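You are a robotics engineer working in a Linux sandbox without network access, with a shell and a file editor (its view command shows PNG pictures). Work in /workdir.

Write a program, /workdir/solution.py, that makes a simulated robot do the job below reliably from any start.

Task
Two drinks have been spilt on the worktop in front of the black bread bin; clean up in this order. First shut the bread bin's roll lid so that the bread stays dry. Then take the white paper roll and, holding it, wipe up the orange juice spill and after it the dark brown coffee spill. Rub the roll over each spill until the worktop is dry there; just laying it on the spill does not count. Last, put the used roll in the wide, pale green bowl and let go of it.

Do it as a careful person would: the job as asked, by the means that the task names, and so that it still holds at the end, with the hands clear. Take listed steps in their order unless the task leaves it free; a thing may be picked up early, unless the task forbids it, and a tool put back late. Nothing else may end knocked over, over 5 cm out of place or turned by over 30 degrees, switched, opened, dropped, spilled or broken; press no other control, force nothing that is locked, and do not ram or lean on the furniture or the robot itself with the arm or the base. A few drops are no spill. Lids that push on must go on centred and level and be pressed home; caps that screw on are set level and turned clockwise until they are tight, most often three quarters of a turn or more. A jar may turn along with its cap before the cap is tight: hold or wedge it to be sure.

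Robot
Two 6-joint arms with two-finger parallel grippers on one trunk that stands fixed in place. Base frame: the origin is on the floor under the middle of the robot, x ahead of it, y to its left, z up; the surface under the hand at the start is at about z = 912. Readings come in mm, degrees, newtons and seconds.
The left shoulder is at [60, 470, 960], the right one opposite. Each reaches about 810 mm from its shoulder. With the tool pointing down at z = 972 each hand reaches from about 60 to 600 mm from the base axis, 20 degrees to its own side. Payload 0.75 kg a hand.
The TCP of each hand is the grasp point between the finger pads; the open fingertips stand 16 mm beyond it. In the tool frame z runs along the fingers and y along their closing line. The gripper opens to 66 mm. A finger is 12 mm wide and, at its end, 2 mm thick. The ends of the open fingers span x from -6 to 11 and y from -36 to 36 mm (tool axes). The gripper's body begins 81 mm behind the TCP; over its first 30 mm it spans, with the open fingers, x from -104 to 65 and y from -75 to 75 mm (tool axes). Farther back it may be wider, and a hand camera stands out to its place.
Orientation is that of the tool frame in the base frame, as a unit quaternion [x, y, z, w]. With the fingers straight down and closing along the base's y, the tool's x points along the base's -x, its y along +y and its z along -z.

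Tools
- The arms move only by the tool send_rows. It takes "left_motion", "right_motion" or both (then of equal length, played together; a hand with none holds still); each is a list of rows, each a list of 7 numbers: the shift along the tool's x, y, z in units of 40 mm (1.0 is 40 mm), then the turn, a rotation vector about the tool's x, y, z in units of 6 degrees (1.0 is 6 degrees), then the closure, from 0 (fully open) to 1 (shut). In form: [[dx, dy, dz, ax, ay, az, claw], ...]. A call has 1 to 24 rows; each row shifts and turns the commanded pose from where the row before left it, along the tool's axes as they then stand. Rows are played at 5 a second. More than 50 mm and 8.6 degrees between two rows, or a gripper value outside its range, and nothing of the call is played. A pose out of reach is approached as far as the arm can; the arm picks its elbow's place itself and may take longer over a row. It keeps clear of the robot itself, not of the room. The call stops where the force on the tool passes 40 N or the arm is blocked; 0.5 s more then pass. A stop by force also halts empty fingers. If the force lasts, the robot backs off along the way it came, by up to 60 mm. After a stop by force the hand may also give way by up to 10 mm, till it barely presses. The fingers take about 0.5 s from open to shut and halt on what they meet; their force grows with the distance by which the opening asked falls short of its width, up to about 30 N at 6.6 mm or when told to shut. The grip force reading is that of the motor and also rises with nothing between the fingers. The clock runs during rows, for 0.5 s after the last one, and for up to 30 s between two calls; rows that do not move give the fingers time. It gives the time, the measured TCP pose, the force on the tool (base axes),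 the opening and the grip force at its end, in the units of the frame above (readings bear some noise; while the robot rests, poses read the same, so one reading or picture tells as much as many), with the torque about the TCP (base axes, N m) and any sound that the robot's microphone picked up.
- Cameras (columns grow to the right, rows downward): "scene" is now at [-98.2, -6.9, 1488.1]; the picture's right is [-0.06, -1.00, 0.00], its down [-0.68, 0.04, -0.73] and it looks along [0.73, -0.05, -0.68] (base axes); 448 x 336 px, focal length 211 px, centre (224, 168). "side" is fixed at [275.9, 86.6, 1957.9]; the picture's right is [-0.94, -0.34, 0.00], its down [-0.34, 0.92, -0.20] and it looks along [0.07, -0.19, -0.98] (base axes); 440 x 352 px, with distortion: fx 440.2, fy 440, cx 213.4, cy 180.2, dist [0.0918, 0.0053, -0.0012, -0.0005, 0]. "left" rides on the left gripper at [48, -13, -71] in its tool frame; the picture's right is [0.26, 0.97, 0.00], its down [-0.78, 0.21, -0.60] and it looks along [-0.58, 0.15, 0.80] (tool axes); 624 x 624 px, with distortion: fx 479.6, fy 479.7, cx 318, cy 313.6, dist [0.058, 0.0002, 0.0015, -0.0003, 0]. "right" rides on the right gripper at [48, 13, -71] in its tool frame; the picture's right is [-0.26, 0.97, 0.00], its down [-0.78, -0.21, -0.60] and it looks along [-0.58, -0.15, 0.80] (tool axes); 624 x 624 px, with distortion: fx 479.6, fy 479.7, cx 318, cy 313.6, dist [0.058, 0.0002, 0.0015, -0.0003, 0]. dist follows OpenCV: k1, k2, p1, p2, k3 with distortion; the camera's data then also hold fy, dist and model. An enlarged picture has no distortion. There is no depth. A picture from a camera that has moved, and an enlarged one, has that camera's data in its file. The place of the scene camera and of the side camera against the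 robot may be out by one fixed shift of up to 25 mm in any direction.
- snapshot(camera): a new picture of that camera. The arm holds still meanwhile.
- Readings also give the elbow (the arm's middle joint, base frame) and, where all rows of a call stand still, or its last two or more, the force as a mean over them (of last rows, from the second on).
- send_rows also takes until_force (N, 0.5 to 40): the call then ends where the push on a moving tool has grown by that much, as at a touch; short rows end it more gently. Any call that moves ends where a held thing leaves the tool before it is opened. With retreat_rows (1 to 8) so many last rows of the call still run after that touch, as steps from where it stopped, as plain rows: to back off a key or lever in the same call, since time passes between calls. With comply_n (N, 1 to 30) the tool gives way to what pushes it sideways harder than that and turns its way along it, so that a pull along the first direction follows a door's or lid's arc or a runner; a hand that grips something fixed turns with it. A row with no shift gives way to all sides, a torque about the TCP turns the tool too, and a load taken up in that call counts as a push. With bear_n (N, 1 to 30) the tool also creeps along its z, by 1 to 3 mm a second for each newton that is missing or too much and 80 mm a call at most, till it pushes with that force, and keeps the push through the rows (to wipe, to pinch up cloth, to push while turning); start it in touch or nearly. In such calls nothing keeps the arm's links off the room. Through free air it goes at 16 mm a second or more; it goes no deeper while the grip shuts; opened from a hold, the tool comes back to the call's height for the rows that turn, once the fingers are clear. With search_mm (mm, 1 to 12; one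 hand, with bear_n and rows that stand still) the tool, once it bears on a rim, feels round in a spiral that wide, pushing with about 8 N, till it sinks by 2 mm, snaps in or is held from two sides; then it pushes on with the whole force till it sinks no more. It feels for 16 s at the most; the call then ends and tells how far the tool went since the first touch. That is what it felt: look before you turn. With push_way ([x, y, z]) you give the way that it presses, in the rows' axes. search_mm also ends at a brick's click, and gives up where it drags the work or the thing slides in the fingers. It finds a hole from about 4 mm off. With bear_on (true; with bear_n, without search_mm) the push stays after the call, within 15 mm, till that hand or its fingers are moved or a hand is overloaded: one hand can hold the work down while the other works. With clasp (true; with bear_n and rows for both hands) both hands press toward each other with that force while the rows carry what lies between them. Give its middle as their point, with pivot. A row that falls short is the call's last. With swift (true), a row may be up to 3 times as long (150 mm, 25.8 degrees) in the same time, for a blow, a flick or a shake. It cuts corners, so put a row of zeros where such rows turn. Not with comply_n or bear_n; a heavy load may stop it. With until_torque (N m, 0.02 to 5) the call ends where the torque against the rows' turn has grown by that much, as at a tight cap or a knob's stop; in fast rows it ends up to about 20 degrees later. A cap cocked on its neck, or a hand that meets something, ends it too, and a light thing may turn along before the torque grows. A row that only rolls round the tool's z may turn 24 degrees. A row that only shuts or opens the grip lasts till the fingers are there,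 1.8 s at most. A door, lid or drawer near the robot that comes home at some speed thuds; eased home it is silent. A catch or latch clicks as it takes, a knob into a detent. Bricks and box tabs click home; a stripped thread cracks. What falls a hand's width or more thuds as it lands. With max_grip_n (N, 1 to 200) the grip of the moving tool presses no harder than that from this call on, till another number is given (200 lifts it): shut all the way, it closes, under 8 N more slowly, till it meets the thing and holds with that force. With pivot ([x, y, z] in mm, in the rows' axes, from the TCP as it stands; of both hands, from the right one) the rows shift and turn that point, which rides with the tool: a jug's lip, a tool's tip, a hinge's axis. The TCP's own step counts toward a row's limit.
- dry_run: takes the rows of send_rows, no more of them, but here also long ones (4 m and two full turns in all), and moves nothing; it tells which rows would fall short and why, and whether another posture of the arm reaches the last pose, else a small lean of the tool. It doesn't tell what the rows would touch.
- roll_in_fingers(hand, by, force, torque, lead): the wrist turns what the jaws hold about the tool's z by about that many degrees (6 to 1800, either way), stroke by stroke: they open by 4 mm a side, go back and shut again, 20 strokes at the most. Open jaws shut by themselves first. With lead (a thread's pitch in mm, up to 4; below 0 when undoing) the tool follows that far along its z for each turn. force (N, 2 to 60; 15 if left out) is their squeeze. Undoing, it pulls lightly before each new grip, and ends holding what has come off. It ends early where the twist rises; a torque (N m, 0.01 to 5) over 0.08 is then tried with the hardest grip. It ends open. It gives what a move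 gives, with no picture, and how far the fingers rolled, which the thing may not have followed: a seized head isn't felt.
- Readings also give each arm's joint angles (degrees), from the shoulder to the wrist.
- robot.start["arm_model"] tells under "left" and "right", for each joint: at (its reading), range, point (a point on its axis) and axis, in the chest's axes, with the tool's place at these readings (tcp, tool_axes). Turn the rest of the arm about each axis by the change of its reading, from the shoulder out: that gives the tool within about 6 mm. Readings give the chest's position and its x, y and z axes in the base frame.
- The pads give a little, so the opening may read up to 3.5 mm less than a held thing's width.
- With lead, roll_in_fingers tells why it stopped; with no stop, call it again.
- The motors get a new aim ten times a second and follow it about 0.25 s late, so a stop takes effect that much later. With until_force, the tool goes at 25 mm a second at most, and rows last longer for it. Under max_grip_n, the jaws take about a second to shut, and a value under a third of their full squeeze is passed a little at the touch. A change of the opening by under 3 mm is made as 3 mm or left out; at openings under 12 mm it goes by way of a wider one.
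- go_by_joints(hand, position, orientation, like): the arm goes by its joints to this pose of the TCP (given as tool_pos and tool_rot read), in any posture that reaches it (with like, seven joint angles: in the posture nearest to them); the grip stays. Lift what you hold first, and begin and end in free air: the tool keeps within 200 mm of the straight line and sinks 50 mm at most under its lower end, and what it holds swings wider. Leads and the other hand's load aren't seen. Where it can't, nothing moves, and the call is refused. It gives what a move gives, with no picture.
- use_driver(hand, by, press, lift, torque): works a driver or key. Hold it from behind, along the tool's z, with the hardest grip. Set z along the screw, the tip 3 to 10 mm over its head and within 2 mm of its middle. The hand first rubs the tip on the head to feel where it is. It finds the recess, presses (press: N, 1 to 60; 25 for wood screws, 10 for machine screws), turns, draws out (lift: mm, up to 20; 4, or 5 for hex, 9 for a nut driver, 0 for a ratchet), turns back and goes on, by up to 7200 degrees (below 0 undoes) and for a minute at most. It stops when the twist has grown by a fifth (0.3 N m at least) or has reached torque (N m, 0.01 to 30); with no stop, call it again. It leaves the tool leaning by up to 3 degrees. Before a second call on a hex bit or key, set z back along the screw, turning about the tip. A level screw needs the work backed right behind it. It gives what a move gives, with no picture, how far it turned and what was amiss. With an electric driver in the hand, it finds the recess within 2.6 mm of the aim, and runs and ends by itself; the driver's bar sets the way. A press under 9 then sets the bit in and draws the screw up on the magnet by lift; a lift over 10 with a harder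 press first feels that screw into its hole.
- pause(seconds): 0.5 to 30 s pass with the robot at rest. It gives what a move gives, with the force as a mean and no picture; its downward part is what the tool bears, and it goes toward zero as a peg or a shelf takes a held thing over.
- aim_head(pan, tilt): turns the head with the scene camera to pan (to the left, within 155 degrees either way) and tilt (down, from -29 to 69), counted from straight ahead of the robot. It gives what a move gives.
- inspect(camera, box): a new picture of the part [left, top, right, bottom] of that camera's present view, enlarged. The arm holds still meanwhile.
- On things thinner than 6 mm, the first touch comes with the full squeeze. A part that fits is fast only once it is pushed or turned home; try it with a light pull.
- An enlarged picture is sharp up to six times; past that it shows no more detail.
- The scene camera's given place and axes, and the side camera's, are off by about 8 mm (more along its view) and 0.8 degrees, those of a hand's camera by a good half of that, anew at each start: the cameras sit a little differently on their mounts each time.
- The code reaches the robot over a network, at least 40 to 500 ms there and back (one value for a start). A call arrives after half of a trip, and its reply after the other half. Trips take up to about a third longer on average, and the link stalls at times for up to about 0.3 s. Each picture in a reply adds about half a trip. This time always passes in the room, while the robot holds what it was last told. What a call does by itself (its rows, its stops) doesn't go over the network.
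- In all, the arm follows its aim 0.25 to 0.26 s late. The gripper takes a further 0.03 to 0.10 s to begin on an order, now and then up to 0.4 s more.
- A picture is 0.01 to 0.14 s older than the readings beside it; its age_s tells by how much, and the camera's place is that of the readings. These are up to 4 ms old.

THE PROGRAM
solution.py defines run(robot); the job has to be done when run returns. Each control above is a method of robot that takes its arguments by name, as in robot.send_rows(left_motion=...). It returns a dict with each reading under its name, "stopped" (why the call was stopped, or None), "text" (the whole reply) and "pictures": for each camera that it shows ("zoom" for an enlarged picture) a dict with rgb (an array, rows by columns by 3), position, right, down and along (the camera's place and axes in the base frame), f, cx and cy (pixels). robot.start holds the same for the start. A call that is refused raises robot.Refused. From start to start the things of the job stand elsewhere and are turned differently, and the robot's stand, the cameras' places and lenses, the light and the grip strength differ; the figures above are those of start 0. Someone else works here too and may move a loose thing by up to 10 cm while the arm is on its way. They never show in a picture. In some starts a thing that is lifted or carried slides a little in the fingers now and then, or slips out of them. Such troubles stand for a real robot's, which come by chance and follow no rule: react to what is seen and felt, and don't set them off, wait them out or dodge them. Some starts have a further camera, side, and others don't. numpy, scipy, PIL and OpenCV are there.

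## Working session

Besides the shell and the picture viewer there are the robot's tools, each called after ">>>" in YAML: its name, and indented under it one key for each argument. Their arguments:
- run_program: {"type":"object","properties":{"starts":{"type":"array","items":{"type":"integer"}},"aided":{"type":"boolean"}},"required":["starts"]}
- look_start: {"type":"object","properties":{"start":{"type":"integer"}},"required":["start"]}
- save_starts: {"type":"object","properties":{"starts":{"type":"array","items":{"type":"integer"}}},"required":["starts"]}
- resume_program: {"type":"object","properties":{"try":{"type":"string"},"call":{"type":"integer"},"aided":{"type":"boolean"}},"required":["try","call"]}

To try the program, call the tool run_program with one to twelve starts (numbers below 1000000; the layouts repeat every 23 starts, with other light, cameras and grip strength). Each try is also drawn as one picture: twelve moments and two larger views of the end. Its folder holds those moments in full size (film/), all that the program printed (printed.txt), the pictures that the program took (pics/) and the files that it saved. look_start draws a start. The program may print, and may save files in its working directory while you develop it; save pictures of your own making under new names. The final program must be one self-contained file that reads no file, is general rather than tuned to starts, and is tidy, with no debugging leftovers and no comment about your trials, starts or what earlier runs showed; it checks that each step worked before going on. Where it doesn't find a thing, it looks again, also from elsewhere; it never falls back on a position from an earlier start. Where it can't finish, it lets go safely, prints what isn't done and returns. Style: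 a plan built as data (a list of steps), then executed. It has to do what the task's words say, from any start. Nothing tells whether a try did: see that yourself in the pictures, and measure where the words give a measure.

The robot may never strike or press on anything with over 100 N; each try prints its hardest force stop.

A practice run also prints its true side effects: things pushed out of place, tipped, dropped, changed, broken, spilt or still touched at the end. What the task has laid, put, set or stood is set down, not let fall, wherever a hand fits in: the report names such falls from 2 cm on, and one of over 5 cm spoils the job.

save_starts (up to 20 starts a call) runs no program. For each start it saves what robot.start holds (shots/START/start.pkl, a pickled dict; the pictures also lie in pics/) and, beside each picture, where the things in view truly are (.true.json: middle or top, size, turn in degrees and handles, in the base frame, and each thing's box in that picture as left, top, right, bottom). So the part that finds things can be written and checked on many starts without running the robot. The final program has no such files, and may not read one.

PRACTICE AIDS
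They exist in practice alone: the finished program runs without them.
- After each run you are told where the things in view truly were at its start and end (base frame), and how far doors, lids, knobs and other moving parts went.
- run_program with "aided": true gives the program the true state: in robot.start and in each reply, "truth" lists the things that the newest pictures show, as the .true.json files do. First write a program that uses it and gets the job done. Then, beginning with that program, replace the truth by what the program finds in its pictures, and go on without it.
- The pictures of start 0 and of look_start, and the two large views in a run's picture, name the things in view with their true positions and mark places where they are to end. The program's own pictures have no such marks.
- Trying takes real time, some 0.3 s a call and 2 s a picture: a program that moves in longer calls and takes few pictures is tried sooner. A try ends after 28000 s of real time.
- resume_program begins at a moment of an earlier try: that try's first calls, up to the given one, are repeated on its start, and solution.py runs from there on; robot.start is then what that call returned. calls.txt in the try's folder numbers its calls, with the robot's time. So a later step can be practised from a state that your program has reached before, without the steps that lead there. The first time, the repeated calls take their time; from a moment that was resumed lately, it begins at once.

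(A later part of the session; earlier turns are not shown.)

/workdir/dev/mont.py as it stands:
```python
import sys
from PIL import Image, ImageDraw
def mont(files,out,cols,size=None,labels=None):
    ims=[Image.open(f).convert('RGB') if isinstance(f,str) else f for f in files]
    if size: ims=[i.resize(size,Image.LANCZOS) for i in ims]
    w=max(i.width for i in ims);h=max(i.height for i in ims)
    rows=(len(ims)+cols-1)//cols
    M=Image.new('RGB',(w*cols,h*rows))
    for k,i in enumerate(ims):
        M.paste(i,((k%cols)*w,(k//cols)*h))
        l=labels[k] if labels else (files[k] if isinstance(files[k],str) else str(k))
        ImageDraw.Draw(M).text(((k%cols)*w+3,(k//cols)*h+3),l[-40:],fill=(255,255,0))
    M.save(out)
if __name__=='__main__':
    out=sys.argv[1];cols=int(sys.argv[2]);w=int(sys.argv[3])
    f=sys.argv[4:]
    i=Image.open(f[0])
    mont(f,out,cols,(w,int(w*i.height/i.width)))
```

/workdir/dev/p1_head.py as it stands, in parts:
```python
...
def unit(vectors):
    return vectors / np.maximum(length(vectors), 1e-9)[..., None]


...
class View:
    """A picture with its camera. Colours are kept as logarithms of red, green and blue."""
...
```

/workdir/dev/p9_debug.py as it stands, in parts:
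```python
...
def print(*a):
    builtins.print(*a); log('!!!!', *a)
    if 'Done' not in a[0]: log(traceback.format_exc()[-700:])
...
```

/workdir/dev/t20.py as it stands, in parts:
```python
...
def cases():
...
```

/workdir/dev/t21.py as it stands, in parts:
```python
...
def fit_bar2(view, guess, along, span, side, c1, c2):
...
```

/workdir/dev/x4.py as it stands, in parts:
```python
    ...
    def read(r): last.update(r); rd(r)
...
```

```bash
cd /workdir; sed -n 331,800p dev/p4_job.py; cat dev/p9_debug.py; cat dev/ed.py
```

```text
        """Lifts the roll, takes it behind the bowl to the goal and stands it there."""
        scene, start = self.scene, self.roll_place(arm)
        from_bowl = length(start - scene.bowl) < BOWL_RADIUS
        z = self.stand_z + (RIM_HEIGHT + RIM_CLEARANCE if from_bowl else CARRY_HEIGHT)
        arm.rise_to(z - 15)
        arm.move([arm.aim + 15 * UP], tool_axes(self.turn_of(arm), self.tilt + CARRY_LEAN), step=6)
        arm.rise_to(z)
        path = [goal] if from_bowl else scene.way_round_bowl(start, goal, scene.room() > 12)
        turns = np.linspace(self.turn_of(arm), turn, len(path) + 1)[1:]
        for part in np.array_split(np.arange(len(path)), 1 + len(path) // 20):
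            points = self.hand_over(arm, np.array(path)[part], arm.aim[2], turns[part])
            arm.move(points, tool_axes(turns[part[-1]], self.tilt + CARRY_LEAN), step=14)
            arm.rise_to(z, within=8)
        self.set_down(arm, self.stand_z)

    def set_down(self, arm, z):
        arm.move_by((z + 4 - arm.tcp[2]) * UP, axes=tool_axes(self.turn_of(arm), self.tilt), step=6)
        arm.move_by(0, rest=10, press=True)

    def slide(self, path, step=8.0):
        """Rubs the roll along a path on the map, pressing it down."""
        arm = self.right
        arm.move(self.hand_over(arm, np.array(path), arm.aim[2], self.turn_of(arm)), step=step, press=True)

    def slide_to(self, goal, free):
        self.slide(self.scene.way_round_bowl(self.roll_place(self.right), goal, free))

    def let_go(self, arm):
        """Takes the push off the standing roll, opens the fingers and leaves."""
        arm.rise_to(arm.tcp[2] + 1.5, within=0)
        arm.back_out()
        arm.park()

    def take_roll(self, attempt=0):
        """Takes the roll in the right hand, unless it has it. The left may have to pass it over."""
        scene = self.scene
        if self.right.holding:
            return
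        if self.left.watching:
            self.left.park()
        place = scene.find_roll()
        turn = self.right.bearing_to(place)
        if not self.in_reach(self.right, place, turn, HOLD_TILTS[-1], 6):
            near = self.in_reach(self.right, CELLS, turn, HOLD_TILTS[-1], 30)
            beside = (CELLS - scene.bowl) @ scene.along_bin() > BOWL_RADIUS
            goal = nearest_in(near & beside & (scene.room("coffee") > 10), place)
            self.grasp(self.left, place, self.tilt_for(self.left, [place, goal]))
            self.carry(self.left, goal, self.turn_of(self.left))
            self.let_go(self.left)
            place = scene.find_roll()
        farthest = rubbing_loop(scene.spills["coffee"], scene.room() > 0)
        self.grasp(self.right, place, self.tilt_for(self.right, [place, *farthest]))

    # Wiping.

    def free_cells(self, name, shun):
        """Where the roll may stand while it wipes this spill."""
        scene = self.scene
        middle = CELLS[scene.spills[name]].mean(0)
        free = (scene.room(shun) > 0) & ((CELLS - scene.bowl) @ scene.inward > 0)
        free &= self.in_reach(self.right, CELLS, self.right.bearing_to(middle), self.tilt, 0)
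        labels, _ = ndimage.label(free)
        return labels == labels[cell_of(nearest_in(free, middle))]

    def check_spill(self, name):
        """Looks at the spill, the bowl, the bin and the roll. Gives the cells the roll hides."""
        scene, arm = self.scene, self.right
        view = scene.zoom(at_height(scene.bowl + [120, -30], WORKTOP), 270)
        self.look_at_held_roll(arm, view)
        place, self.stand_z = self.roll_place(arm), arm.tcp[2]
        scene.find_bin_again(view)
        views = [view]
        if self.left.watching and self.left.alignment:
            views.append(self.left.view().moved(*self.left.alignment))
        hidden = [each.behind(place, ROLL_RADIUS + 12, np.linspace(0, ROLL_HEIGHT, 8)) for each in views]
        for each, cells in zip(views, hidden):
            scene.note_wet(each, name, cells)
        return hidden[0]

    def ease_bowl(self, name, shun):
        """Eases the bowl aside with the roll, a little, where its rim overhangs what is wet."""
        scene = self.scene
        cells = CELLS[scene.wet[name]]
        under_rim = BOWL_RADIUS + RIM_GAP - length(cells - scene.bowl)
        way = unit(scene.bowl - cells[under_rim.argmax()])
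        nudges = np.arange(1, under_rim.max() + 4)
        nudges = nudges[length(scene.bowl + nudges[:, None] * way - scene.first_bowl) < MOST_NUDGE]
        if len(nudges):
            touch, free = scene.bowl - (BOWL_RADIUS + ROLL_RADIUS) * way, self.free_cells(name, shun)
            start = nearest_in(free, touch - 25 * way)
            self.slide_to(start, free)
            self.slide([touch + (nudges[-1] + NUDGE_SLACK) * way], step=3)
            self.slide([start])
            self.check_spill(name)

    def rub(self, name, shun, wet, laps):
        """Rubs round and round over every patch of these cells."""
        free = self.free_cells(name, shun)
        for cluster in patches(distance_to(wet) < 20, 0):
            loop = rubbing_loop(cluster & wet, free)
            self.slide_to(loop[0], free)
            rounds = int(np.clip(100 * laps / max(path_length(loop), 1), laps, 3 * laps))
            self.slide(np.tile(loop, (rounds, 1)))
            passed = np.zeros_like(free)
            passed[cell_of(loop)] = True
            self.scene.wet[name] &= ~(cluster & wet) | (distance_to(passed) > ROLL_RADIUS + 2)

    def rub_along_bin(self, name, shun, wet, push):
        """Rubs to and fro over these cells, brushing the bin but never its handle's ends."""
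        scene, end = self.scene, HANDLE_LENGTH / 2
        asides = (CELLS[wet] - scene.front) @ scene.along_bin()
        for first, last, jut in ((10 - end, end - 10, HANDLE_JUT), (end + 40, BIN_WIDTH / 2, PLINTH),
                                 (-BIN_WIDTH / 2, -end - 40, PLINTH)):
            near = asides[(asides > first - 18) & (asides < last + 18)]
            if len(near):
                right = np.clip(near.min() - 15, first, last - 35)
                left = np.clip(near.max() + 15, right + 35, last)
                marks = np.array([[right, -10]] + [[right, push - 3], [left, push - 3], [left, push], [right, push]] * 6
                                 + [[right, -14]]) - [0, ROLL_RADIUS + jut]
                path = scene.front + marks @ [scene.along_bin(), scene.inward]
                self.slide_to(path[0], self.free_cells(name, shun))
                self.slide(path, step=5)

    def stand_aside(self, name, shun, place):
        """Slides the roll out of the cameras' way. A last short stroke back sets it upright."""
        free = self.free_cells(name, shun)
        goal = nearest_in(free & (self.scene.room(shun) > 4), place)
        path = self.scene.way_round_bowl(self.roll_place(self.right), goal, free)
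        self.slide([*path, *path[:-5:-1]])

    def wipe(self, attempt, name, shun=None, watch=False):
        """Rubs a spill, looks, and rubs what is left, until the worktop is dry there."""
        scene, arm = self.scene, self.right
        self.take_roll()
        middle = CELLS[scene.spills[name]].mean(0)
        turn, free = arm.bearing_to(middle), self.free_cells(name, shun)
        if arm.tcp[2] > self.stand_z + 12 or distance_to(free)[cell_of(self.roll_place(arm))] > 25:
            self.carry(arm, nearest_in(free & (scene.room(shun) > 12), middle), turn)
        place = nearest_in(free, self.roll_place(arm))
        arm.move([self.hand_over(arm, place, arm.aim[2], turn)], tool_axes(turn, self.tilt), step=4, press=True)
        if watch and not self.left.watching:
            self.look_under_rim(self.left, name)
        self.check_spill(name)
        while area(scene.wet[name]) >= 16 and self.rounds[name] < RUB_ROUNDS:
            count = self.rounds[name]
            shun = shun if count < 3 else None
            if count:
                self.ease_bowl(name, shun)
            at_bin = scene.wet[name] & (scene.bin_distance(CELLS) < 8) & (count > 0)
            if not self.pushes and not (scene.wet[name] & ~at_bin).any():
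                break
            self.rub(name, shun, scene.wet[name] & ~at_bin, 4 if count else 6)
            self.rounds[name] += 1
            if at_bin.any() and self.pushes:
                self.rub_along_bin(name, shun, at_bin, self.pushes.pop(0))
            for aside in (-200, 130):
                self.stand_aside(name, shun, middle + [0, aside])
                if not (self.check_spill(name) & scene.spills[name]).any():
                    break
        if area(scene.wet[name]) > DROPS:
            self.undone.append(f"wipe up the last {area(scene.wet[name]):.0f} mm2 of the {name}")

    # Putting the roll away.

    def put_in_bowl(self, attempt):
        """Lifts the roll over the rim, stands it on the bowl's floor and lets go."""
        scene, arm = self.scene, self.right
        if self.left.watching:
            self.left.park()
        self.take_roll()
        inside = length(self.roll_place(arm) - scene.bowl) < BOWL_RADIUS / 3
        z = self.stand_z + (FLOOR_HEIGHT if inside else RIM_HEIGHT) + RIM_CLEARANCE
        arm.rise_to(z)
        for _ in range(8):
            scene.find_bowl_again(scene.zoom(at_height(scene.bowl, WORKTOP + RIM_HEIGHT), 230))
            way = scene.bowl - self.roll_place(arm)
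            if length(way) < 7:
                break
            arm.move_by(at_height(unit(way) * min(length(way), 60), 0), step=8)
            arm.rise_to(z, within=4)
        else:
            raise Trouble("the roll does not come over the bowl")
        self.set_down(arm, self.stand_z + FLOOR_HEIGHT)
        scene.find_bowl_again(scene.zoom(at_height(scene.bowl, WORKTOP + RIM_HEIGHT), 230))
        if length(scene.bowl - self.roll_place(arm)) > BOWL_RADIUS / 3:
            raise Trouble("the roll has come down beside the bowl's floor")
        self.let_go(arm)
        if length(scene.find_roll() - scene.bowl) > BOWL_RADIUS / 2:
            raise Trouble("the roll is not in the bowl")

    # When something goes wrong.

    def recover(self):
        """Brings each hand to where any step can begin anew."""
        if self.left.holding:
            self.set_down(self.left, self.stand_z)
            self.let_go(self.left)
        for arm in (self.right, self.left):
            if not (arm.holding or arm.watching):
                if arm.tcp[2] < WORKTOP + 200:
                    arm.back_out()
                arm.park()

    def give_up(self):
        if self.right.holding:
            self.set_down(self.right, self.stand_z + self.scene.base_at(self.roll_place(self.right)) - WORKTOP)
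            self.let_go(self.right)
        self.left.watching = False
        self.recover()


# What is to be done, the method that does and checks it, its arguments, and how often to try.
PLAN = [
    ("find the bowl, the bin and the spills", Job.look_round, {}, 3),
    ("see how far the juice runs under the bowl", Job.map_juice, {}, 2),
    ("shut the bread bin", Job.shut_lid, {}, 4),
    ("take the paper roll", Job.take_roll, {}, 5),
    ("wipe up the juice", Job.wipe, {"name": "juice", "shun": "coffee"}, 12),
    ("wipe up the coffee", Job.wipe, {"name": "coffee", "watch": True}, 12),
    ("put the roll in the bowl", Job.put_in_bowl, {}, 6),
    ("make sure that the bin is still shut", Job.shut_lid, {}, 2),
]


def run(robot):
    job = Job(robot)
    for index, (what, method, arguments, tries) in enumerate(PLAN):
        for attempt in range(tries):
            try:
                if attempt:
                    job.recover()
                method(job, attempt, **arguments)
                break
            except (Trouble, robot.Refused) as trouble:
                print(f"{what}: {trouble}")
        else:
            try:
                job.give_up()
            except (Trouble, robot.Refused) as trouble:
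                print(f"letting go: {trouble}")
            job.undone += [step[0] for step in PLAN[index:]]
            break
    print("Not done: " + "; ".join(job.undone) if job.undone else "Done.")


# ---- development wrapper
import builtins, traceback, pickle, functools
np.set_printoptions(precision=1, suppress=True, linewidth=220)
_f = open('log.txt', 'w')
def log(*a):
    _f.write(' '.join(str(x) for x in a) + '\n'); _f.flush()
def print(*a):
    builtins.print(*a); log('!!!!', *a)
    if 'Done' not in a[0]: log(traceback.format_exc()[-700:])
_S = {'n': 0, 'truth': {}, 'job': None, 'k': 0}
class _Robot:
    def __init__(s, r): s.r = r; s.start = r.start; s.Refused = r.Refused
    def __getattr__(s, name):
        def call(**kw):
            rep = getattr(s.r, name)(**kw); _S['n'] += 1
            if name in ('send_rows', 'go_by_joints'):
                side = kw.get('hand') or ('left' if 'left_motion' in kw else 'right'); arm = getattr(_S['job'], side)
                ex = [l for l in rep['text'].split('\n') if not l.startswith(('clock', 'left_', 'right_', 'chest', 'head', 'left j', 'right j'))]
                log('  ', _S['n'], side[0], len(kw.get(side + '_motion', [])), 'B' if 'bear_n' in kw else '', 't', rep['clock'], 'tcp', rep[side + '_tool_pos'], 'aim', arm.aim, 'F', rep[side + '_wrist_force'], 'gap', rep[side + '_finger_gap'], ex or '', rep['stopped'] or '')
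            elif 'truth' in rep:
                log('  ', _S['n'], name, kw.get('camera', ''), [(t['name'][:6], t['centre'], t.get('tilt', t.get('now')), t.get('yaw')) for t in rep['truth'] if t['name'] in ('toilet roll', 'pasta bowl', 'bread bin roll')])
            else: log('  ', _S['n'], name, kw.get('camera', ''))
            return rep
        return call
def _brief(v):
    if isinstance(v, np.ndarray): return v if v.size < 7 else '[%s]' % (v.sum() if v.dtype == bool else len(v))
    if isinstance(v, (tuple, list)): return ' '.join(str(_brief(x)) for x in v[:4])
    if isinstance(v, float): return round(v, 2)
    return v if isinstance(v, (int, str, dict, type(None))) else getattr(v, 'name', '')
def _wrap(f, state=False):
    @functools.wraps(f)
    def g(*a, **k):
        if state: log('>', f.__name__, *[_brief(x) for x in a[1:]])
        r = f(*a, **k); j = _S['job']; s = j.scene
        log('<', f.__name__, _brief(r), *(('off', j.offset, 'z', j.stand_z, 'bowl', s.bowl, 'front', s.front, round(bearing(s.inward), 1), {n: int(w.sum() * 4) for n, w in s.wet.items()}) if state and hasattr(s, 'wet') else ()))
        if f.__name__ in ('check_spill', 'look_under_rim'):
            im = np.zeros(CELLS.shape[:2] + (3,), np.uint8); im[s.room() > 0] = 60; im[s.spills['juice'] | s.spills['coffee']] += 40; im[length(CELLS - s.bowl) < 103] = (90, 140, 90); im[s.bin_distance(CELLS) == 0] = (120, 60, 60)
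            im[s.wet['juice']] = (0, 160, 255); im[s.wet['coffee']] = (0, 0, 255)
            if 'loop' in _S: im[cell_of(_S['loop'])] = 255
            cv2.imwrite('map_%03d.png' % _S['n'], im[20:260, 40:320][::-1, ::-1])
        if f.__name__ == 'rubbing_loop': _S['loop'] = r
        return r
    return g
for _n in ('fit_core', 'fit_roll', 'fit_fingers', 'spot_roll', 'align_with_map', 'rubbing_loop'): globals()[_n] = _wrap(globals()[_n])
Scene.handle_angle = _wrap(Scene.handle_angle)
for _n in ('grasp', 'carry', 'check_spill', 'ease_bowl', 'rub', 'rub_along_bin', 'set_down', 'look_under_rim', 'let_go', 'recover', 'look_at_held_roll'): setattr(Job, _n, _wrap(getattr(Job, _n), True))
PLAN = [(w, _wrap(m, True), a, t) for w, m, a, t in PLAN]
_init = Job.__init__
def _init2(self, robot): _init(self, robot); _S['job'] = self
Job.__init__ = _init2
_run = run
def run(robot):
    r = _Robot(robot); _run(r)
    j = _S['job']; s = j.scene
    try:
        s.zoom(at_height(s.bowl + [120, -30], WORKTOP), 230)
        t = s.bowl + j.offset + [80, -70]
        j.right.move([[t[0], t[1] - 215, 1110]], tool_axes(90, 22)); r.snapshot(camera='right'); j.right.park()
    except Exception as e: log('dev look', e)
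H,SE,A,J,D='/workdir/dev/p1_head.py','/workdir/dev/p2_see.py','/workdir/dev/p3_arm.py','/workdir/dev/p4_job.py','/workdir/dev/p9_debug.py'
def sub(path, old, new, n=1):
    s=open(path).read(); assert s.count(old)==n, (path, old[:60], s.count(old)); open(path,'w').write(s.replace(old,new))
def between(path,a,b,new):
    s=open(path).read(); assert s.count(a)==1,(a,s.count(a)); i=s.index(a); k=s.index(b,i); open(path,'w').write(s[:i]+new+s[k:])
```

```bash
cd /workdir; ls runs 2>/dev/null | tail -12; cat dev/lg.py; cat dev/sm.py; cat dev/ends.py; cat dev/show.py; cat dev/t21.py
```

```text
019_start9
020_start0
021_start0
022_start24
022_start26
022_start41
023_start25
023_start27
023_start28
023_start29
023_start30
023_start31
import sys,glob,re
# usage: lg.py run [first call] [last call] [mode: s = states only]
d=sorted(glob.glob('/workdir/runs/'+sys.argv[1]+'*'))[-1]
a=int(sys.argv[2]) if len(sys.argv)>2 else 0; b=int(sys.argv[3]) if len(sys.argv)>3 else 9999
brief=len(sys.argv)>4; n=0; last=''
for l in open(d+'/log.txt'):
    m=re.match(r' +(\d+) (\w+)',l)
    if m: n=int(m.group(1))
    if not a<=n<=b: continue
    if not (m or l[0] in '<>!R'): continue
    if 'fit_fingers' in l or 'spot_roll' in l or 'rubbing_loop' in l or 'look_at_held' in l or l.startswith(('> check','< look_under')): continue
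    if m and m.group(2) not in 'rl':
        t=re.findall(r"\('(toilet|pasta )', \[([^\]]*)\], ([-\d.]+), ([-\d.]+)",l)
        l=' '.join(f"{x[0][0]}[{x[1]}]{x[2]},{x[3]}" for x in t)
        if l==last or not l: continue
        last=l; l=f' {n} '+l
    elif m and brief and 'heard' not in l and 'stopped' not in l: continue
    l=re.sub(r'(\d)\.\d+',r'\1',l) if not m or m.group(2) not in 'rl' else re.sub(r' t [\d.]+','',re.sub(r'(\d)\.\d*(?=[,\] ].*gap)',r'\1',l))
    l=re.sub(r'\s+',' ',l).replace('[ ','[').replace(' ]',']').replace(', ',' ').replace('. ',' ').replace('.]',']').replace("'juice': ",'j').replace("'coffee': ",'c').replace(' None','')
    print(l[:170])
# usage: sm.py runprefix -> one-paragraph summary of each run
import sys,glob,re
for d in sorted(glob.glob('/workdir/runs/'+sys.argv[1]+'*')):
    out=[];n=0;tilt=0;mt=0;gap=0
    for l in open(d+'/log.txt'):
        m=re.match(r' +(\d+) ',l)
        if m: n=int(m.group(1))
        t=re.search(r"\('toilet', \[([^\]]*)\], ([-\d.]+)",l)
        if t: tilt=float(t.group(2)); mt=max(mt,tilt)
        g=re.search(r'gap ([\d.]+)',l)
        if g: gap=g.group(1)
        w=re.search(r"'juice': (\d+), 'coffee': (\d+)",l)
        if l.startswith('> grasp'): out.append(f'[{n}]grasp '+l.split()[2][0]+l.split()[-1])
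        if l.startswith('< grasp'): out.append(f'gap{gap} t{tilt:.0f}')
        if l.startswith('< fit_core'): out.append('c')
        if l.startswith('< check_spill'): out.append(f"{w.group(1) if int(w.group(1)) else 'c'+w.group(2)}/{tilt:.0f}")
        if l.startswith(('> rub ','> rub_along','> ease','> carry','> put_in','> shut','> let_go')) and '[0]' not in l: out.append({'rub':'R','rub_along_bin':'B','ease_bowl':'e'}.get(l.split()[1],f'[{n}]'+l.split()[1]))
        if l.startswith('!!!!'): out.append(f'!!{n} '+re.sub(r'\(right hand.*','',l[5:].strip())[:90]+'!!')
    print(d.split('/')[-1],' '.join(out),'maxtilt',mt)
# usage: ends.py runprefix  -> last zoom (and under-rim look) of each run
import sys,glob,os; sys.path.insert(0,'/workdir/dev')
from mont import mont; from PIL import Image
ims=[];lab=[]
for d in sorted(glob.glob('/workdir/runs/'+sys.argv[1]+'*')):
    z=sorted(glob.glob(d+'/pics/*zoom.png'),key=lambda f:int(os.path.basename(f).split('_')[0]))[-1]
    r=sorted(glob.glob(d+'/pics/*right.png'),key=lambda f:int(os.path.basename(f).split('_')[0]))[-1]
    ims+= [Image.open(z).convert('RGB').resize((400,300)),Image.open(r).convert('RGB').crop((0,0,624,468)).resize((400,300))]; lab+=[d.split('/')[-1],'']
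mont(ims,'/workdir/dev/m1.png',4,labels=lab)
import sys,glob,os; sys.path.insert(0,'/workdir/dev')
from mont import mont; from PIL import Image
# usage: show.py rundir pattern cols width [first last]
d=sorted(glob.glob('/workdir/runs/'+sys.argv[1]+'*'))[-1]
fs=sorted(f for p in sys.argv[2].split(',') for f in glob.glob(d+'/pics/*'+p+'*.png'))
cols=int(sys.argv[3]);w=int(sys.argv[4])
if len(sys.argv)>5: fs=fs[int(sys.argv[5]):int(sys.argv[6])]
ims=[]
for f in fs:
    i=Image.open(f).convert('RGB'); ims.append(i.resize((w,int(w*i.height/i.width)),Image.LANCZOS))
mont(ims,'/workdir/dev/m1.png',cols,labels=[os.path.basename(f) for f in fs])
from t20 import *
def fit_bar2(view, guess, along, span, side, c1, c2):
    across = unit(np.cross(along, guess - view.eye))
    ticks, rows = np.arange(-110, 110, 0.5), np.arange(-span - side, span + side, 1.0)
    best = (0.0, None)
    for slant in np.radians(np.arange(-7, 7.1, 1)):
        chart = guess + ticks[:, None] * (along + slant * across) + rows[:, None, None] * across
        shade = np.nan_to_num(light(view.at(chart)), nan=4.0)
        bar, below, above = ndimage.maximum_filter1d(shade, 3, axis=0)[side:-side], shade[:-2*side], shade[2*side:]
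        ridge = np.minimum(bar - (below + above) / 2 - c1, bar - np.maximum(below, above) - c2)
        total = np.cumsum(np.clip(ridge, -0.6, 0.4), axis=1)
        gain = total - np.minimum.accumulate(total, axis=1)
        row, last = np.unravel_index(gain.argmax(), gain.shape)
        first = total[row, :last + 1].argmin()
        if gain[row, last] > best[0]:
            best = (gain[row, last], chart[row + side, [first, last]], np.percentile((bar-(below+above)/2)[row,first:last],[5,50]), np.percentile((bar-np.maximum(below,above))[row,first:last],[5,50]))
    return best
cs=[c for c in cases() if int(c[0].split('/')[3][:3])>=18 or '014' in c[0]]
along=np.array([0,1.,0])
for side,c1,c2 in ((7,1.2,.5),(4,1.2,.5),(4,1.2,.9),(5,1.4,.9),(4,1.5,1.0),(3,1.2,.7)):
    out=[];q=[]
    for f,p,true in cs:
        v=View(p); b=fit_bar2(v,true+[-5,-5,8],along,30,side,c1,c2); s=unit(b[1]-v.eye)
        r=np.linalg.lstsq(s.T*[-1,1],100*along,rcond=None)[0]; out.append((v.eye+r@s/2-true)[0]); q.append([*b[2],*b[3]])
    print(side,c1,c2,np.array(out),np.min(q,0).round(2).tolist())
```

```bash
cd /workdir; python3 dev/sm.py 023; python3 dev/lg.py 023_start25 70 200 s | head -120
```

```text
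023_start25 [13]shut_lid [28]grasp r36 c c c gap30.1 t0 [38]carry 14928/4 R 252/0 252/0 e 252/1 R 100/0 100/1 e 100/1 R 68/0 68/1 e 68/1 R 40/0 40/1 e 40/1 R 16/0 16/1 e 16/1 R 16/1 16/1 e 16/1 R 16/0 16/1 e 16/1 R 16/1 16/1 e 16/1 R 16/0 16/1 e 16/1 R 16/0 16/1 16/1 R 16/1 e 16/1 R B 16/2 e B 16/2 [236]put_in_bowl [256]let_go [267]shut_lid !!268 Done.!! maxtilt 4.0
023_start27 [13]shut_lid [27]grasp r26 c c c !!35 take the paper roll: stopped: stopped in row 1 !! [43]grasp r26 c c c gap29.9 t1 [57]carry 14716/2 R 200/2 200/2 e 200/5 R 200/1 200/2 e 200/2 R 200/1 200/2 e 200/2 R 200/1 200/2 e 200/2 R c12776/1 c12776/1 c13032/1 R c280/1 e !!166 wipe up the coffee: stopped: stopped in row 3 !! c304/1 e c304/1 R B c36/4 e B !!190 wipe up the coffee: stopped: stopped in row 10 !! c36/2 e B !!195 wipe up the coffee: stopped: stopped in row 11 !! c36/1 e B !!200 wipe up the coffee: stopped: stopped in row 8 !! c36/1 e B !!205 wipe up the coffee: stopped: stopped in row 10 !! c36/1 e B !!210 wipe up the coffee: stopped: stopped in row 10 !! c36/1 e B !!215 wipe up the coffee: stopped: stopped in row 13 !! c36/1 e [218]put_in_bowl [236]let_go [246]shut_lid !!247 Done.!! maxtilt 5.0
023_start28 [13]shut_lid [28]grasp r34 c !!32 take the paper roll: the roll's core is not where it was!! [40]grasp r34 c c c gap30.0 t1 [50]carry 15352/8 R 380/2 380/1 e 380/3 R 92/1 92/1 e 92/2 R c12704/1 c12704/1 c16316/1 R c292/0 e B c224/0 e B c156/0 e B c44/0 e B !!160 wipe up the coffee: stopped: stopped in row 9 !! c44/0 e B !!165 wipe up the coffee: stopped: stopped in row 7 !! c44/0 e B !!170 wipe up the coffee: stopped: stopped in row 7 !! c44/0 e B !!175 wipe up the coffee: stopped: stopped in row 6 !! c44/0 e [178]put_in_bowl [194]let_go [204]shut_lid !!205 Done.!! maxtilt 8.0
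023_start29 [13]shut_lid [29]grasp r32 c c c gap30.2 t0 [43]carry 14984/1 R 256/1 256/2 e 256/2 R c12532/1 c12532/1 c16068/1 R c408/1 e B c248/0 e B c236/1 e B c232/1 e B c172/1 e B c172/2 e B c96/1 e B c60/1 e [175]put_in_bowl [193]let_go [203]shut_lid !!204 Done.!! maxtilt 2.0
023_start30 [13]shut_lid [27]grasp r26 c c c gap30.2 t2 [41]carry 14988/2 R 308/0 308/2 e 308/2 R c12480/5 c12480/2 c16152/1 R c328/1 e B c220/1 e B c220/1 e B c164/1 e B c184/1 e B c124/5 e B c124/5 e B c124/2 e [168]put_in_bowl [186]let_go [196]shut_lid !!197 Done.!! maxtilt 5.0
023_start31 [13]shut_lid !!25 shut the bread bin: the lid is still open!! [29]shut_lid !!41 shut the bread bin: the lid is still open!! [45]shut_lid !!57 shut the bread bin: the lid is still open!! [61]shut_lid !!73 shut the bread bin: the lid is still open!! !!77 Not done: shut the bread bin; take the paper roll; wipe up the juice; wipe up the coffee; !! maxtilt 0
 72 t[490 -299 963]1,143 p[395 -158 935]0,83
< fit_roll [485 -295] 0 
< check_spill [9123] off [4 -0] z 1014 bowl [390 -149] front [659 -167] -1 {j252 c11332} 
< ease_bowl off [4 -0] z 1014 bowl [390 -149] front [659 -167] -1 {j252 c11332} 
> rub juice coffee [63] 4 
< rub off [4 -0] z 1014 bowl [390 -149] front [659 -167] -1 {j100 c11332} 
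 79 t[514 -328 962]0,142 p[395 -158 935]0,83
< fit_roll [511 -325] 3 
< check_spill [9393] off [4 0] z 1014 bowl [390 -149] front [659 -167] -1 {j100 c11332} 
 81 t[530 -264 963]1,143 p[395 -158 935]0,83
< fit_roll [526 -260] 0 
< check_spill [9287] off [4 0] z 1014 bowl [390 -149] front [659 -167] -0 {j100 c11332} 
> ease_bowl juice coffee 
 85 t[487 -296 963]1,142 p[394 -158 935]0,83
< fit_roll [481 -283] 0 
< check_spill [9100] off [4 0] z 1013 bowl [389 -148] front [659 -167] -1 {j100 c11332} 
< ease_bowl off [4 0] z 1013 bowl [389 -148] front [659 -167] -1 {j100 c11332} 
> rub juice coffee [25] 4 
< rub off [4 0] z 1013 bowl [389 -148] front [659 -167] -1 {j68 c11332} 
 91 t[513 -327 962]0,142 p[394 -158 935]0,83
< fit_roll [505 -325] 6 
< check_spill [9362] off [7 0] z 1014 bowl [389 -148] front [659 -167] -0 {j68 c11332} 
 93 t[529 -262 962]1,143 p[394 -158 935]0,83
< fit_roll [526 -258] 0 
< check_spill [9274] off [7 0] z 1014 bowl [389 -148] front [659 -167] -0 {j68 c11332} 
> ease_bowl juice 
 97 t[490 -293 963]1,142 p[394 -157 935]0,83
< fit_roll [486 -289] 0 
< check_spill [9106] off [4 0] z 1013 bowl [389 -148] front [659 -167] -1 {j68 c11332} 
< ease_bowl off [4 0] z 1013 bowl [389 -148] front [659 -167] -1 {j68 c11332} 
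> rub juice [17] 4 
< rub off [4 0] z 1013 bowl [389 -148] front [659 -167] -1 {j40 c11332} 
 104 t[512 -326 962]0,142 p[394 -157 935]0,83
< fit_roll [509 -324] 3 
< check_spill [9369] off [4 0] z 1014 bowl [389 -148] front [659 -167] -1 {j40 c11332} 
 107 t[564 -177 962]1,142 p[394 -157 935]0,83
< fit_roll [561 -178] 0 
< check_spill [9345] off [4 0] z 1015 bowl [388 -148] front [658 -167] -0 {j40 c11332} 
> ease_bowl juice 
 111 t[487 -294 962]1,142 p[393 -156 935]0,83
< fit_roll [475 -280] 3 
< check_spill [9086] off [4 0] z 1013 bowl [388 -147] front [659 -167] -1 {j40 c11332} 
< ease_bowl off [4 0] z 1013 bowl [388 -147] front [659 -167] -1 {j40 c11332} 
> rub juice [10] 4 
< rub off [4 0] z 1013 bowl [388 -147] front [659 -167] -1 {j16 c11332} 
 117 t[510 -328 962]0,142 p[393 -156 935]0,83
< fit_roll [509 -324] 0 
< check_spill [9381] off [2 -1] z 1014 bowl [388 -147] front [659 -167] -1 {j16 c11332} 
 120 t[561 -169 963]1,142 p[393 -156 935]0,83
< fit_roll [552 -156] -3 
< check_spill [9260] off [8 -6] z 1015 bowl [388 -147] front [658 -167] -0 {j16 c11332} 
> ease_bowl juice 
 124 t[490 -300 962]1,142 p[393 -156 935]0,83
< fit_roll [485 -296] 0 
< check_spill [9118] off [5 -1] z 1013 bowl [388 -147] front [659 -167] -1 {j16 c11332} 
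< ease_bowl off [5 -1] z 1013 bowl [388 -147] front [659 -167] -1 {j16 c11332} 
> rub juice [4] 4 
< rub off [5 -1] z 1013 bowl [388 -147] front [659 -167] -1 {j16 c11332} 
 130 t[511 -330 962]1,142 p[393 -156 935]0,83
< fit_roll [502 -328] 6 
< check_spill [9347] off [8 -1] z 1014 bowl [388 -147] front [659 -167] -0 {j16 c11332} 
 133 t[568 -170 962]1,142 p[393 -156 935]0,83
< fit_roll [546 -159] 6 
< check_spill [9311] off [10 -1] z 1015 bowl [388 -147] front [658 -167] -0 {j16 c11332} 
> ease_bowl juice 
 137 t[492 -296 963]1,142 p[393 -156 935]0,83
< fit_roll [488 -293] 0 
< check_spill [9092] off [10 -1] z 1014 bowl [388 -147] front [659 -167] -0 {j16 c11332} 
< ease_bowl off [10 -1] z 1014 bowl [388 -147] front [659 -167] -0 {j16 c11332} 
> rub juice [4] 4 
< rub off [10 -1] z 1014 bowl [388 -147] front [659 -167] -0 {j16 c11332} 
 143 t[515 -329 962]0,142 p[393 -156 935]0,83
< fit_roll [510 -326] 3 
< check_spill [9388] off [6 -1] z 1013 bowl [388 -147] front [659 -167] -1 {j16 c11332} 
 146 t[566 -171 962]1,142 p[393 -156 935]0,83
< fit_roll [548 -158] 3 
< check_spill [9320] off [6 -1] z 1014 bowl [388 -147] front [658 -167] -0 {j16 c11332} 
> ease_bowl juice 
 150 t[488 -296 962]1,143 p[393 -156 935]0,83
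< fit_roll [482 -283] 0 
< check_spill [9050] off [6 -7] z 1014 bowl [388 -147] front [659 -167] -1 {j16 c11332} 
< ease_bowl off [6 -7] z 1014 bowl [388 -147] front [659 -167] -1 {j16 c11332} 
> rub juice [4] 4 
< rub off [6 -7] z 1014 bowl [388 -147] front [659 -167] -1 {j16 c11332} 
 156 t[511 -335 962]1,142 p[393 -156 935]0,83
< fit_roll [507 -327] 3 
< check_spill [9360] off [6 -7] z 1013 bowl [388 -147] front [659 -167] -1 {j16 c11332} 
 159 t[565 -175 962]1,142 p[393 -156 935]0,83
< fit_roll [565 -176] 0 
< check_spill [9323] off [5 -6] z 1015 bowl [388 -147] front [659 -167] -0 {j16 c11332} 
> ease_bowl juice 
 163 t[487 -300 963]1,142 p[393 -156 935]0,83
< fit_roll [481 -286] 0 
< check_spill [9077] off [5 -6] z 1014 bowl [388 -147] front [659 -167] -0 {j16 c11332} 
< ease_bowl off [5 -6] z 1014 bowl [388 -147] front [659 -167] -0 {j16 c11332} 
> rub juice [4] 4 
< rub off [5 -6] z 1014 bowl [388 -147] front [659 -167] -0 {j16 c11332} 
 169 t[510 -334 962]0,142 p[393 -156 935]0,83
< fit_roll [506 -327] 3 
< check_spill [9370] off [4 -5] z 1013 bowl [388 -147] front [659 -167] -0 {j16 c11332} 
 172 t[563 -173 962]1,142 p[393 -156 935]0,83
< fit_roll [548 -161] 3 
< check_spill [9295] off [6 -6] z 1015 bowl [388 -147] front [659 -167] -0 {j16 c11332} 
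> ease_bowl juice 
 176 t[488 -300 962]1,142 p[393 -156 935]0,83
< fit_roll [481 -287] 0 
< check_spill [9077] off [7 -6] z 1014 bowl [388 -147] front [659 -167] -1 {j16 c11332} 
< ease_bowl off [7 -6] z 1014 bowl [388 -147] front [659 -167] -1 {j16 c11332} 
> rub juice [4] 4 
< rub off [7 -6] z 1014 bowl [388 -147] front [659 -167] -1 {j16 c11332} 
 182 t[511 -334 962]0,142 p[393 -156 935]0,83
< fit_roll [502 -332] 6 
< check_spill [9332] off [10 -6] z 1013 bowl [388 -147] front [659 -167] -0 {j16 c11332} 
 185 t[569 -175 962]1,142 p[393 -156 935]0,83
< fit_roll [559 -176] 3 
< check_spill [9330] off [9 0] z 1014 bowl [388 -147] front [658 -167] -1 {j16 c11332} 
< wipe off [9 0] z 1014 bowl [388 -147] front [658 -167] -1 {j16 c11332} 
> wipe 0 
> look_under_rim left coffee 
 188 t[563 -173 962]1,154 p[393 -156 935]0,83
```

```bash
cd /workdir; python3 dev/ends.py 023; cd dev; cat > t22.py <<'E'
from t20 import *
exec(open('t21.py').read().split("cs=[")[0].split("\n",1)[1])
cs=[c for c in cases() if int(c[0].split('/')[3][:3])>=18 or '014' in c[0]]
along=np.array([0,1.,0])
for side,c1,c2 in ((5,1.2,.9),(5,1.2,.8),(5,1.4,.9),(4,1.2,.8)):
    out=[];q=[]
    for f,p,true in cs:
        v=View(p); b=fit_bar2(v,true+[-5,-5,8],along,30,side,c1,c2); s=unit(b[1]-v.eye)
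        r=np.linalg.lstsq(s.T*[-1,1],100*along,rcond=None)[0]; out.append((v.eye+r@s/2-true)[0]); q.append([*b[2],*b[3]])
    print(side,c1,c2,np.array(out).round(),np.min(q,0).round(2).tolist())
E
python3 t22.py; cd ..; grep -h "^< shut_lid" runs/02[0-3]*/log.txt runs/01[89]*/log.txt | awk '{print $5,$6,$7}' | tr '\n' ';'
```

```text
5 1.2 0.9 [  2.   2.  -1.   9.  -4.  -8. -10.  -2.  13.   5.  -8.  -6.  -6.  -5.] [1.67, 1.85, 1.27, 1.47]
5 1.2 0.8 [  2.   2.  -1.   8.  -4.  -8. -10.  -2.  13.   5.  -8.  -7.  -6.  -6.] [1.67, 1.85, 1.27, 1.47]
5 1.4 0.9 [ 3.  4. -0.  9. -3. -7. -9. -1. 13.  6. -6. -6. -4. -4.] [1.73, 1.89, 1.27, 1.47]
4 1.2 0.8 [  0.   0.  -0.   8.  -4.  -8. -10.  -3.  13.   6.  -7.  -5.  -5.  -3.] [1.63, 1.88, 1.18, 1.44]
[ 8.3 -18.4];[-2.2 -7.9] z;[ 7.2 14.;[-2.3 16.5] z;[-6.9 -9.6] z;[-14.4 -6.3] z;[ 1.7 -1.2];[ 2.7 -3.;[-6. -4.] z;[-13. -0.3] z;[30.7 -2.5] z;[23.4 -3.5] z;[ 24.8 -11.9];[ 9.3 -2.9];[ 32.4 -16.5];[14.9 -2.5] z;[-7.5 16.3] z;[-11.5 16. ];
```

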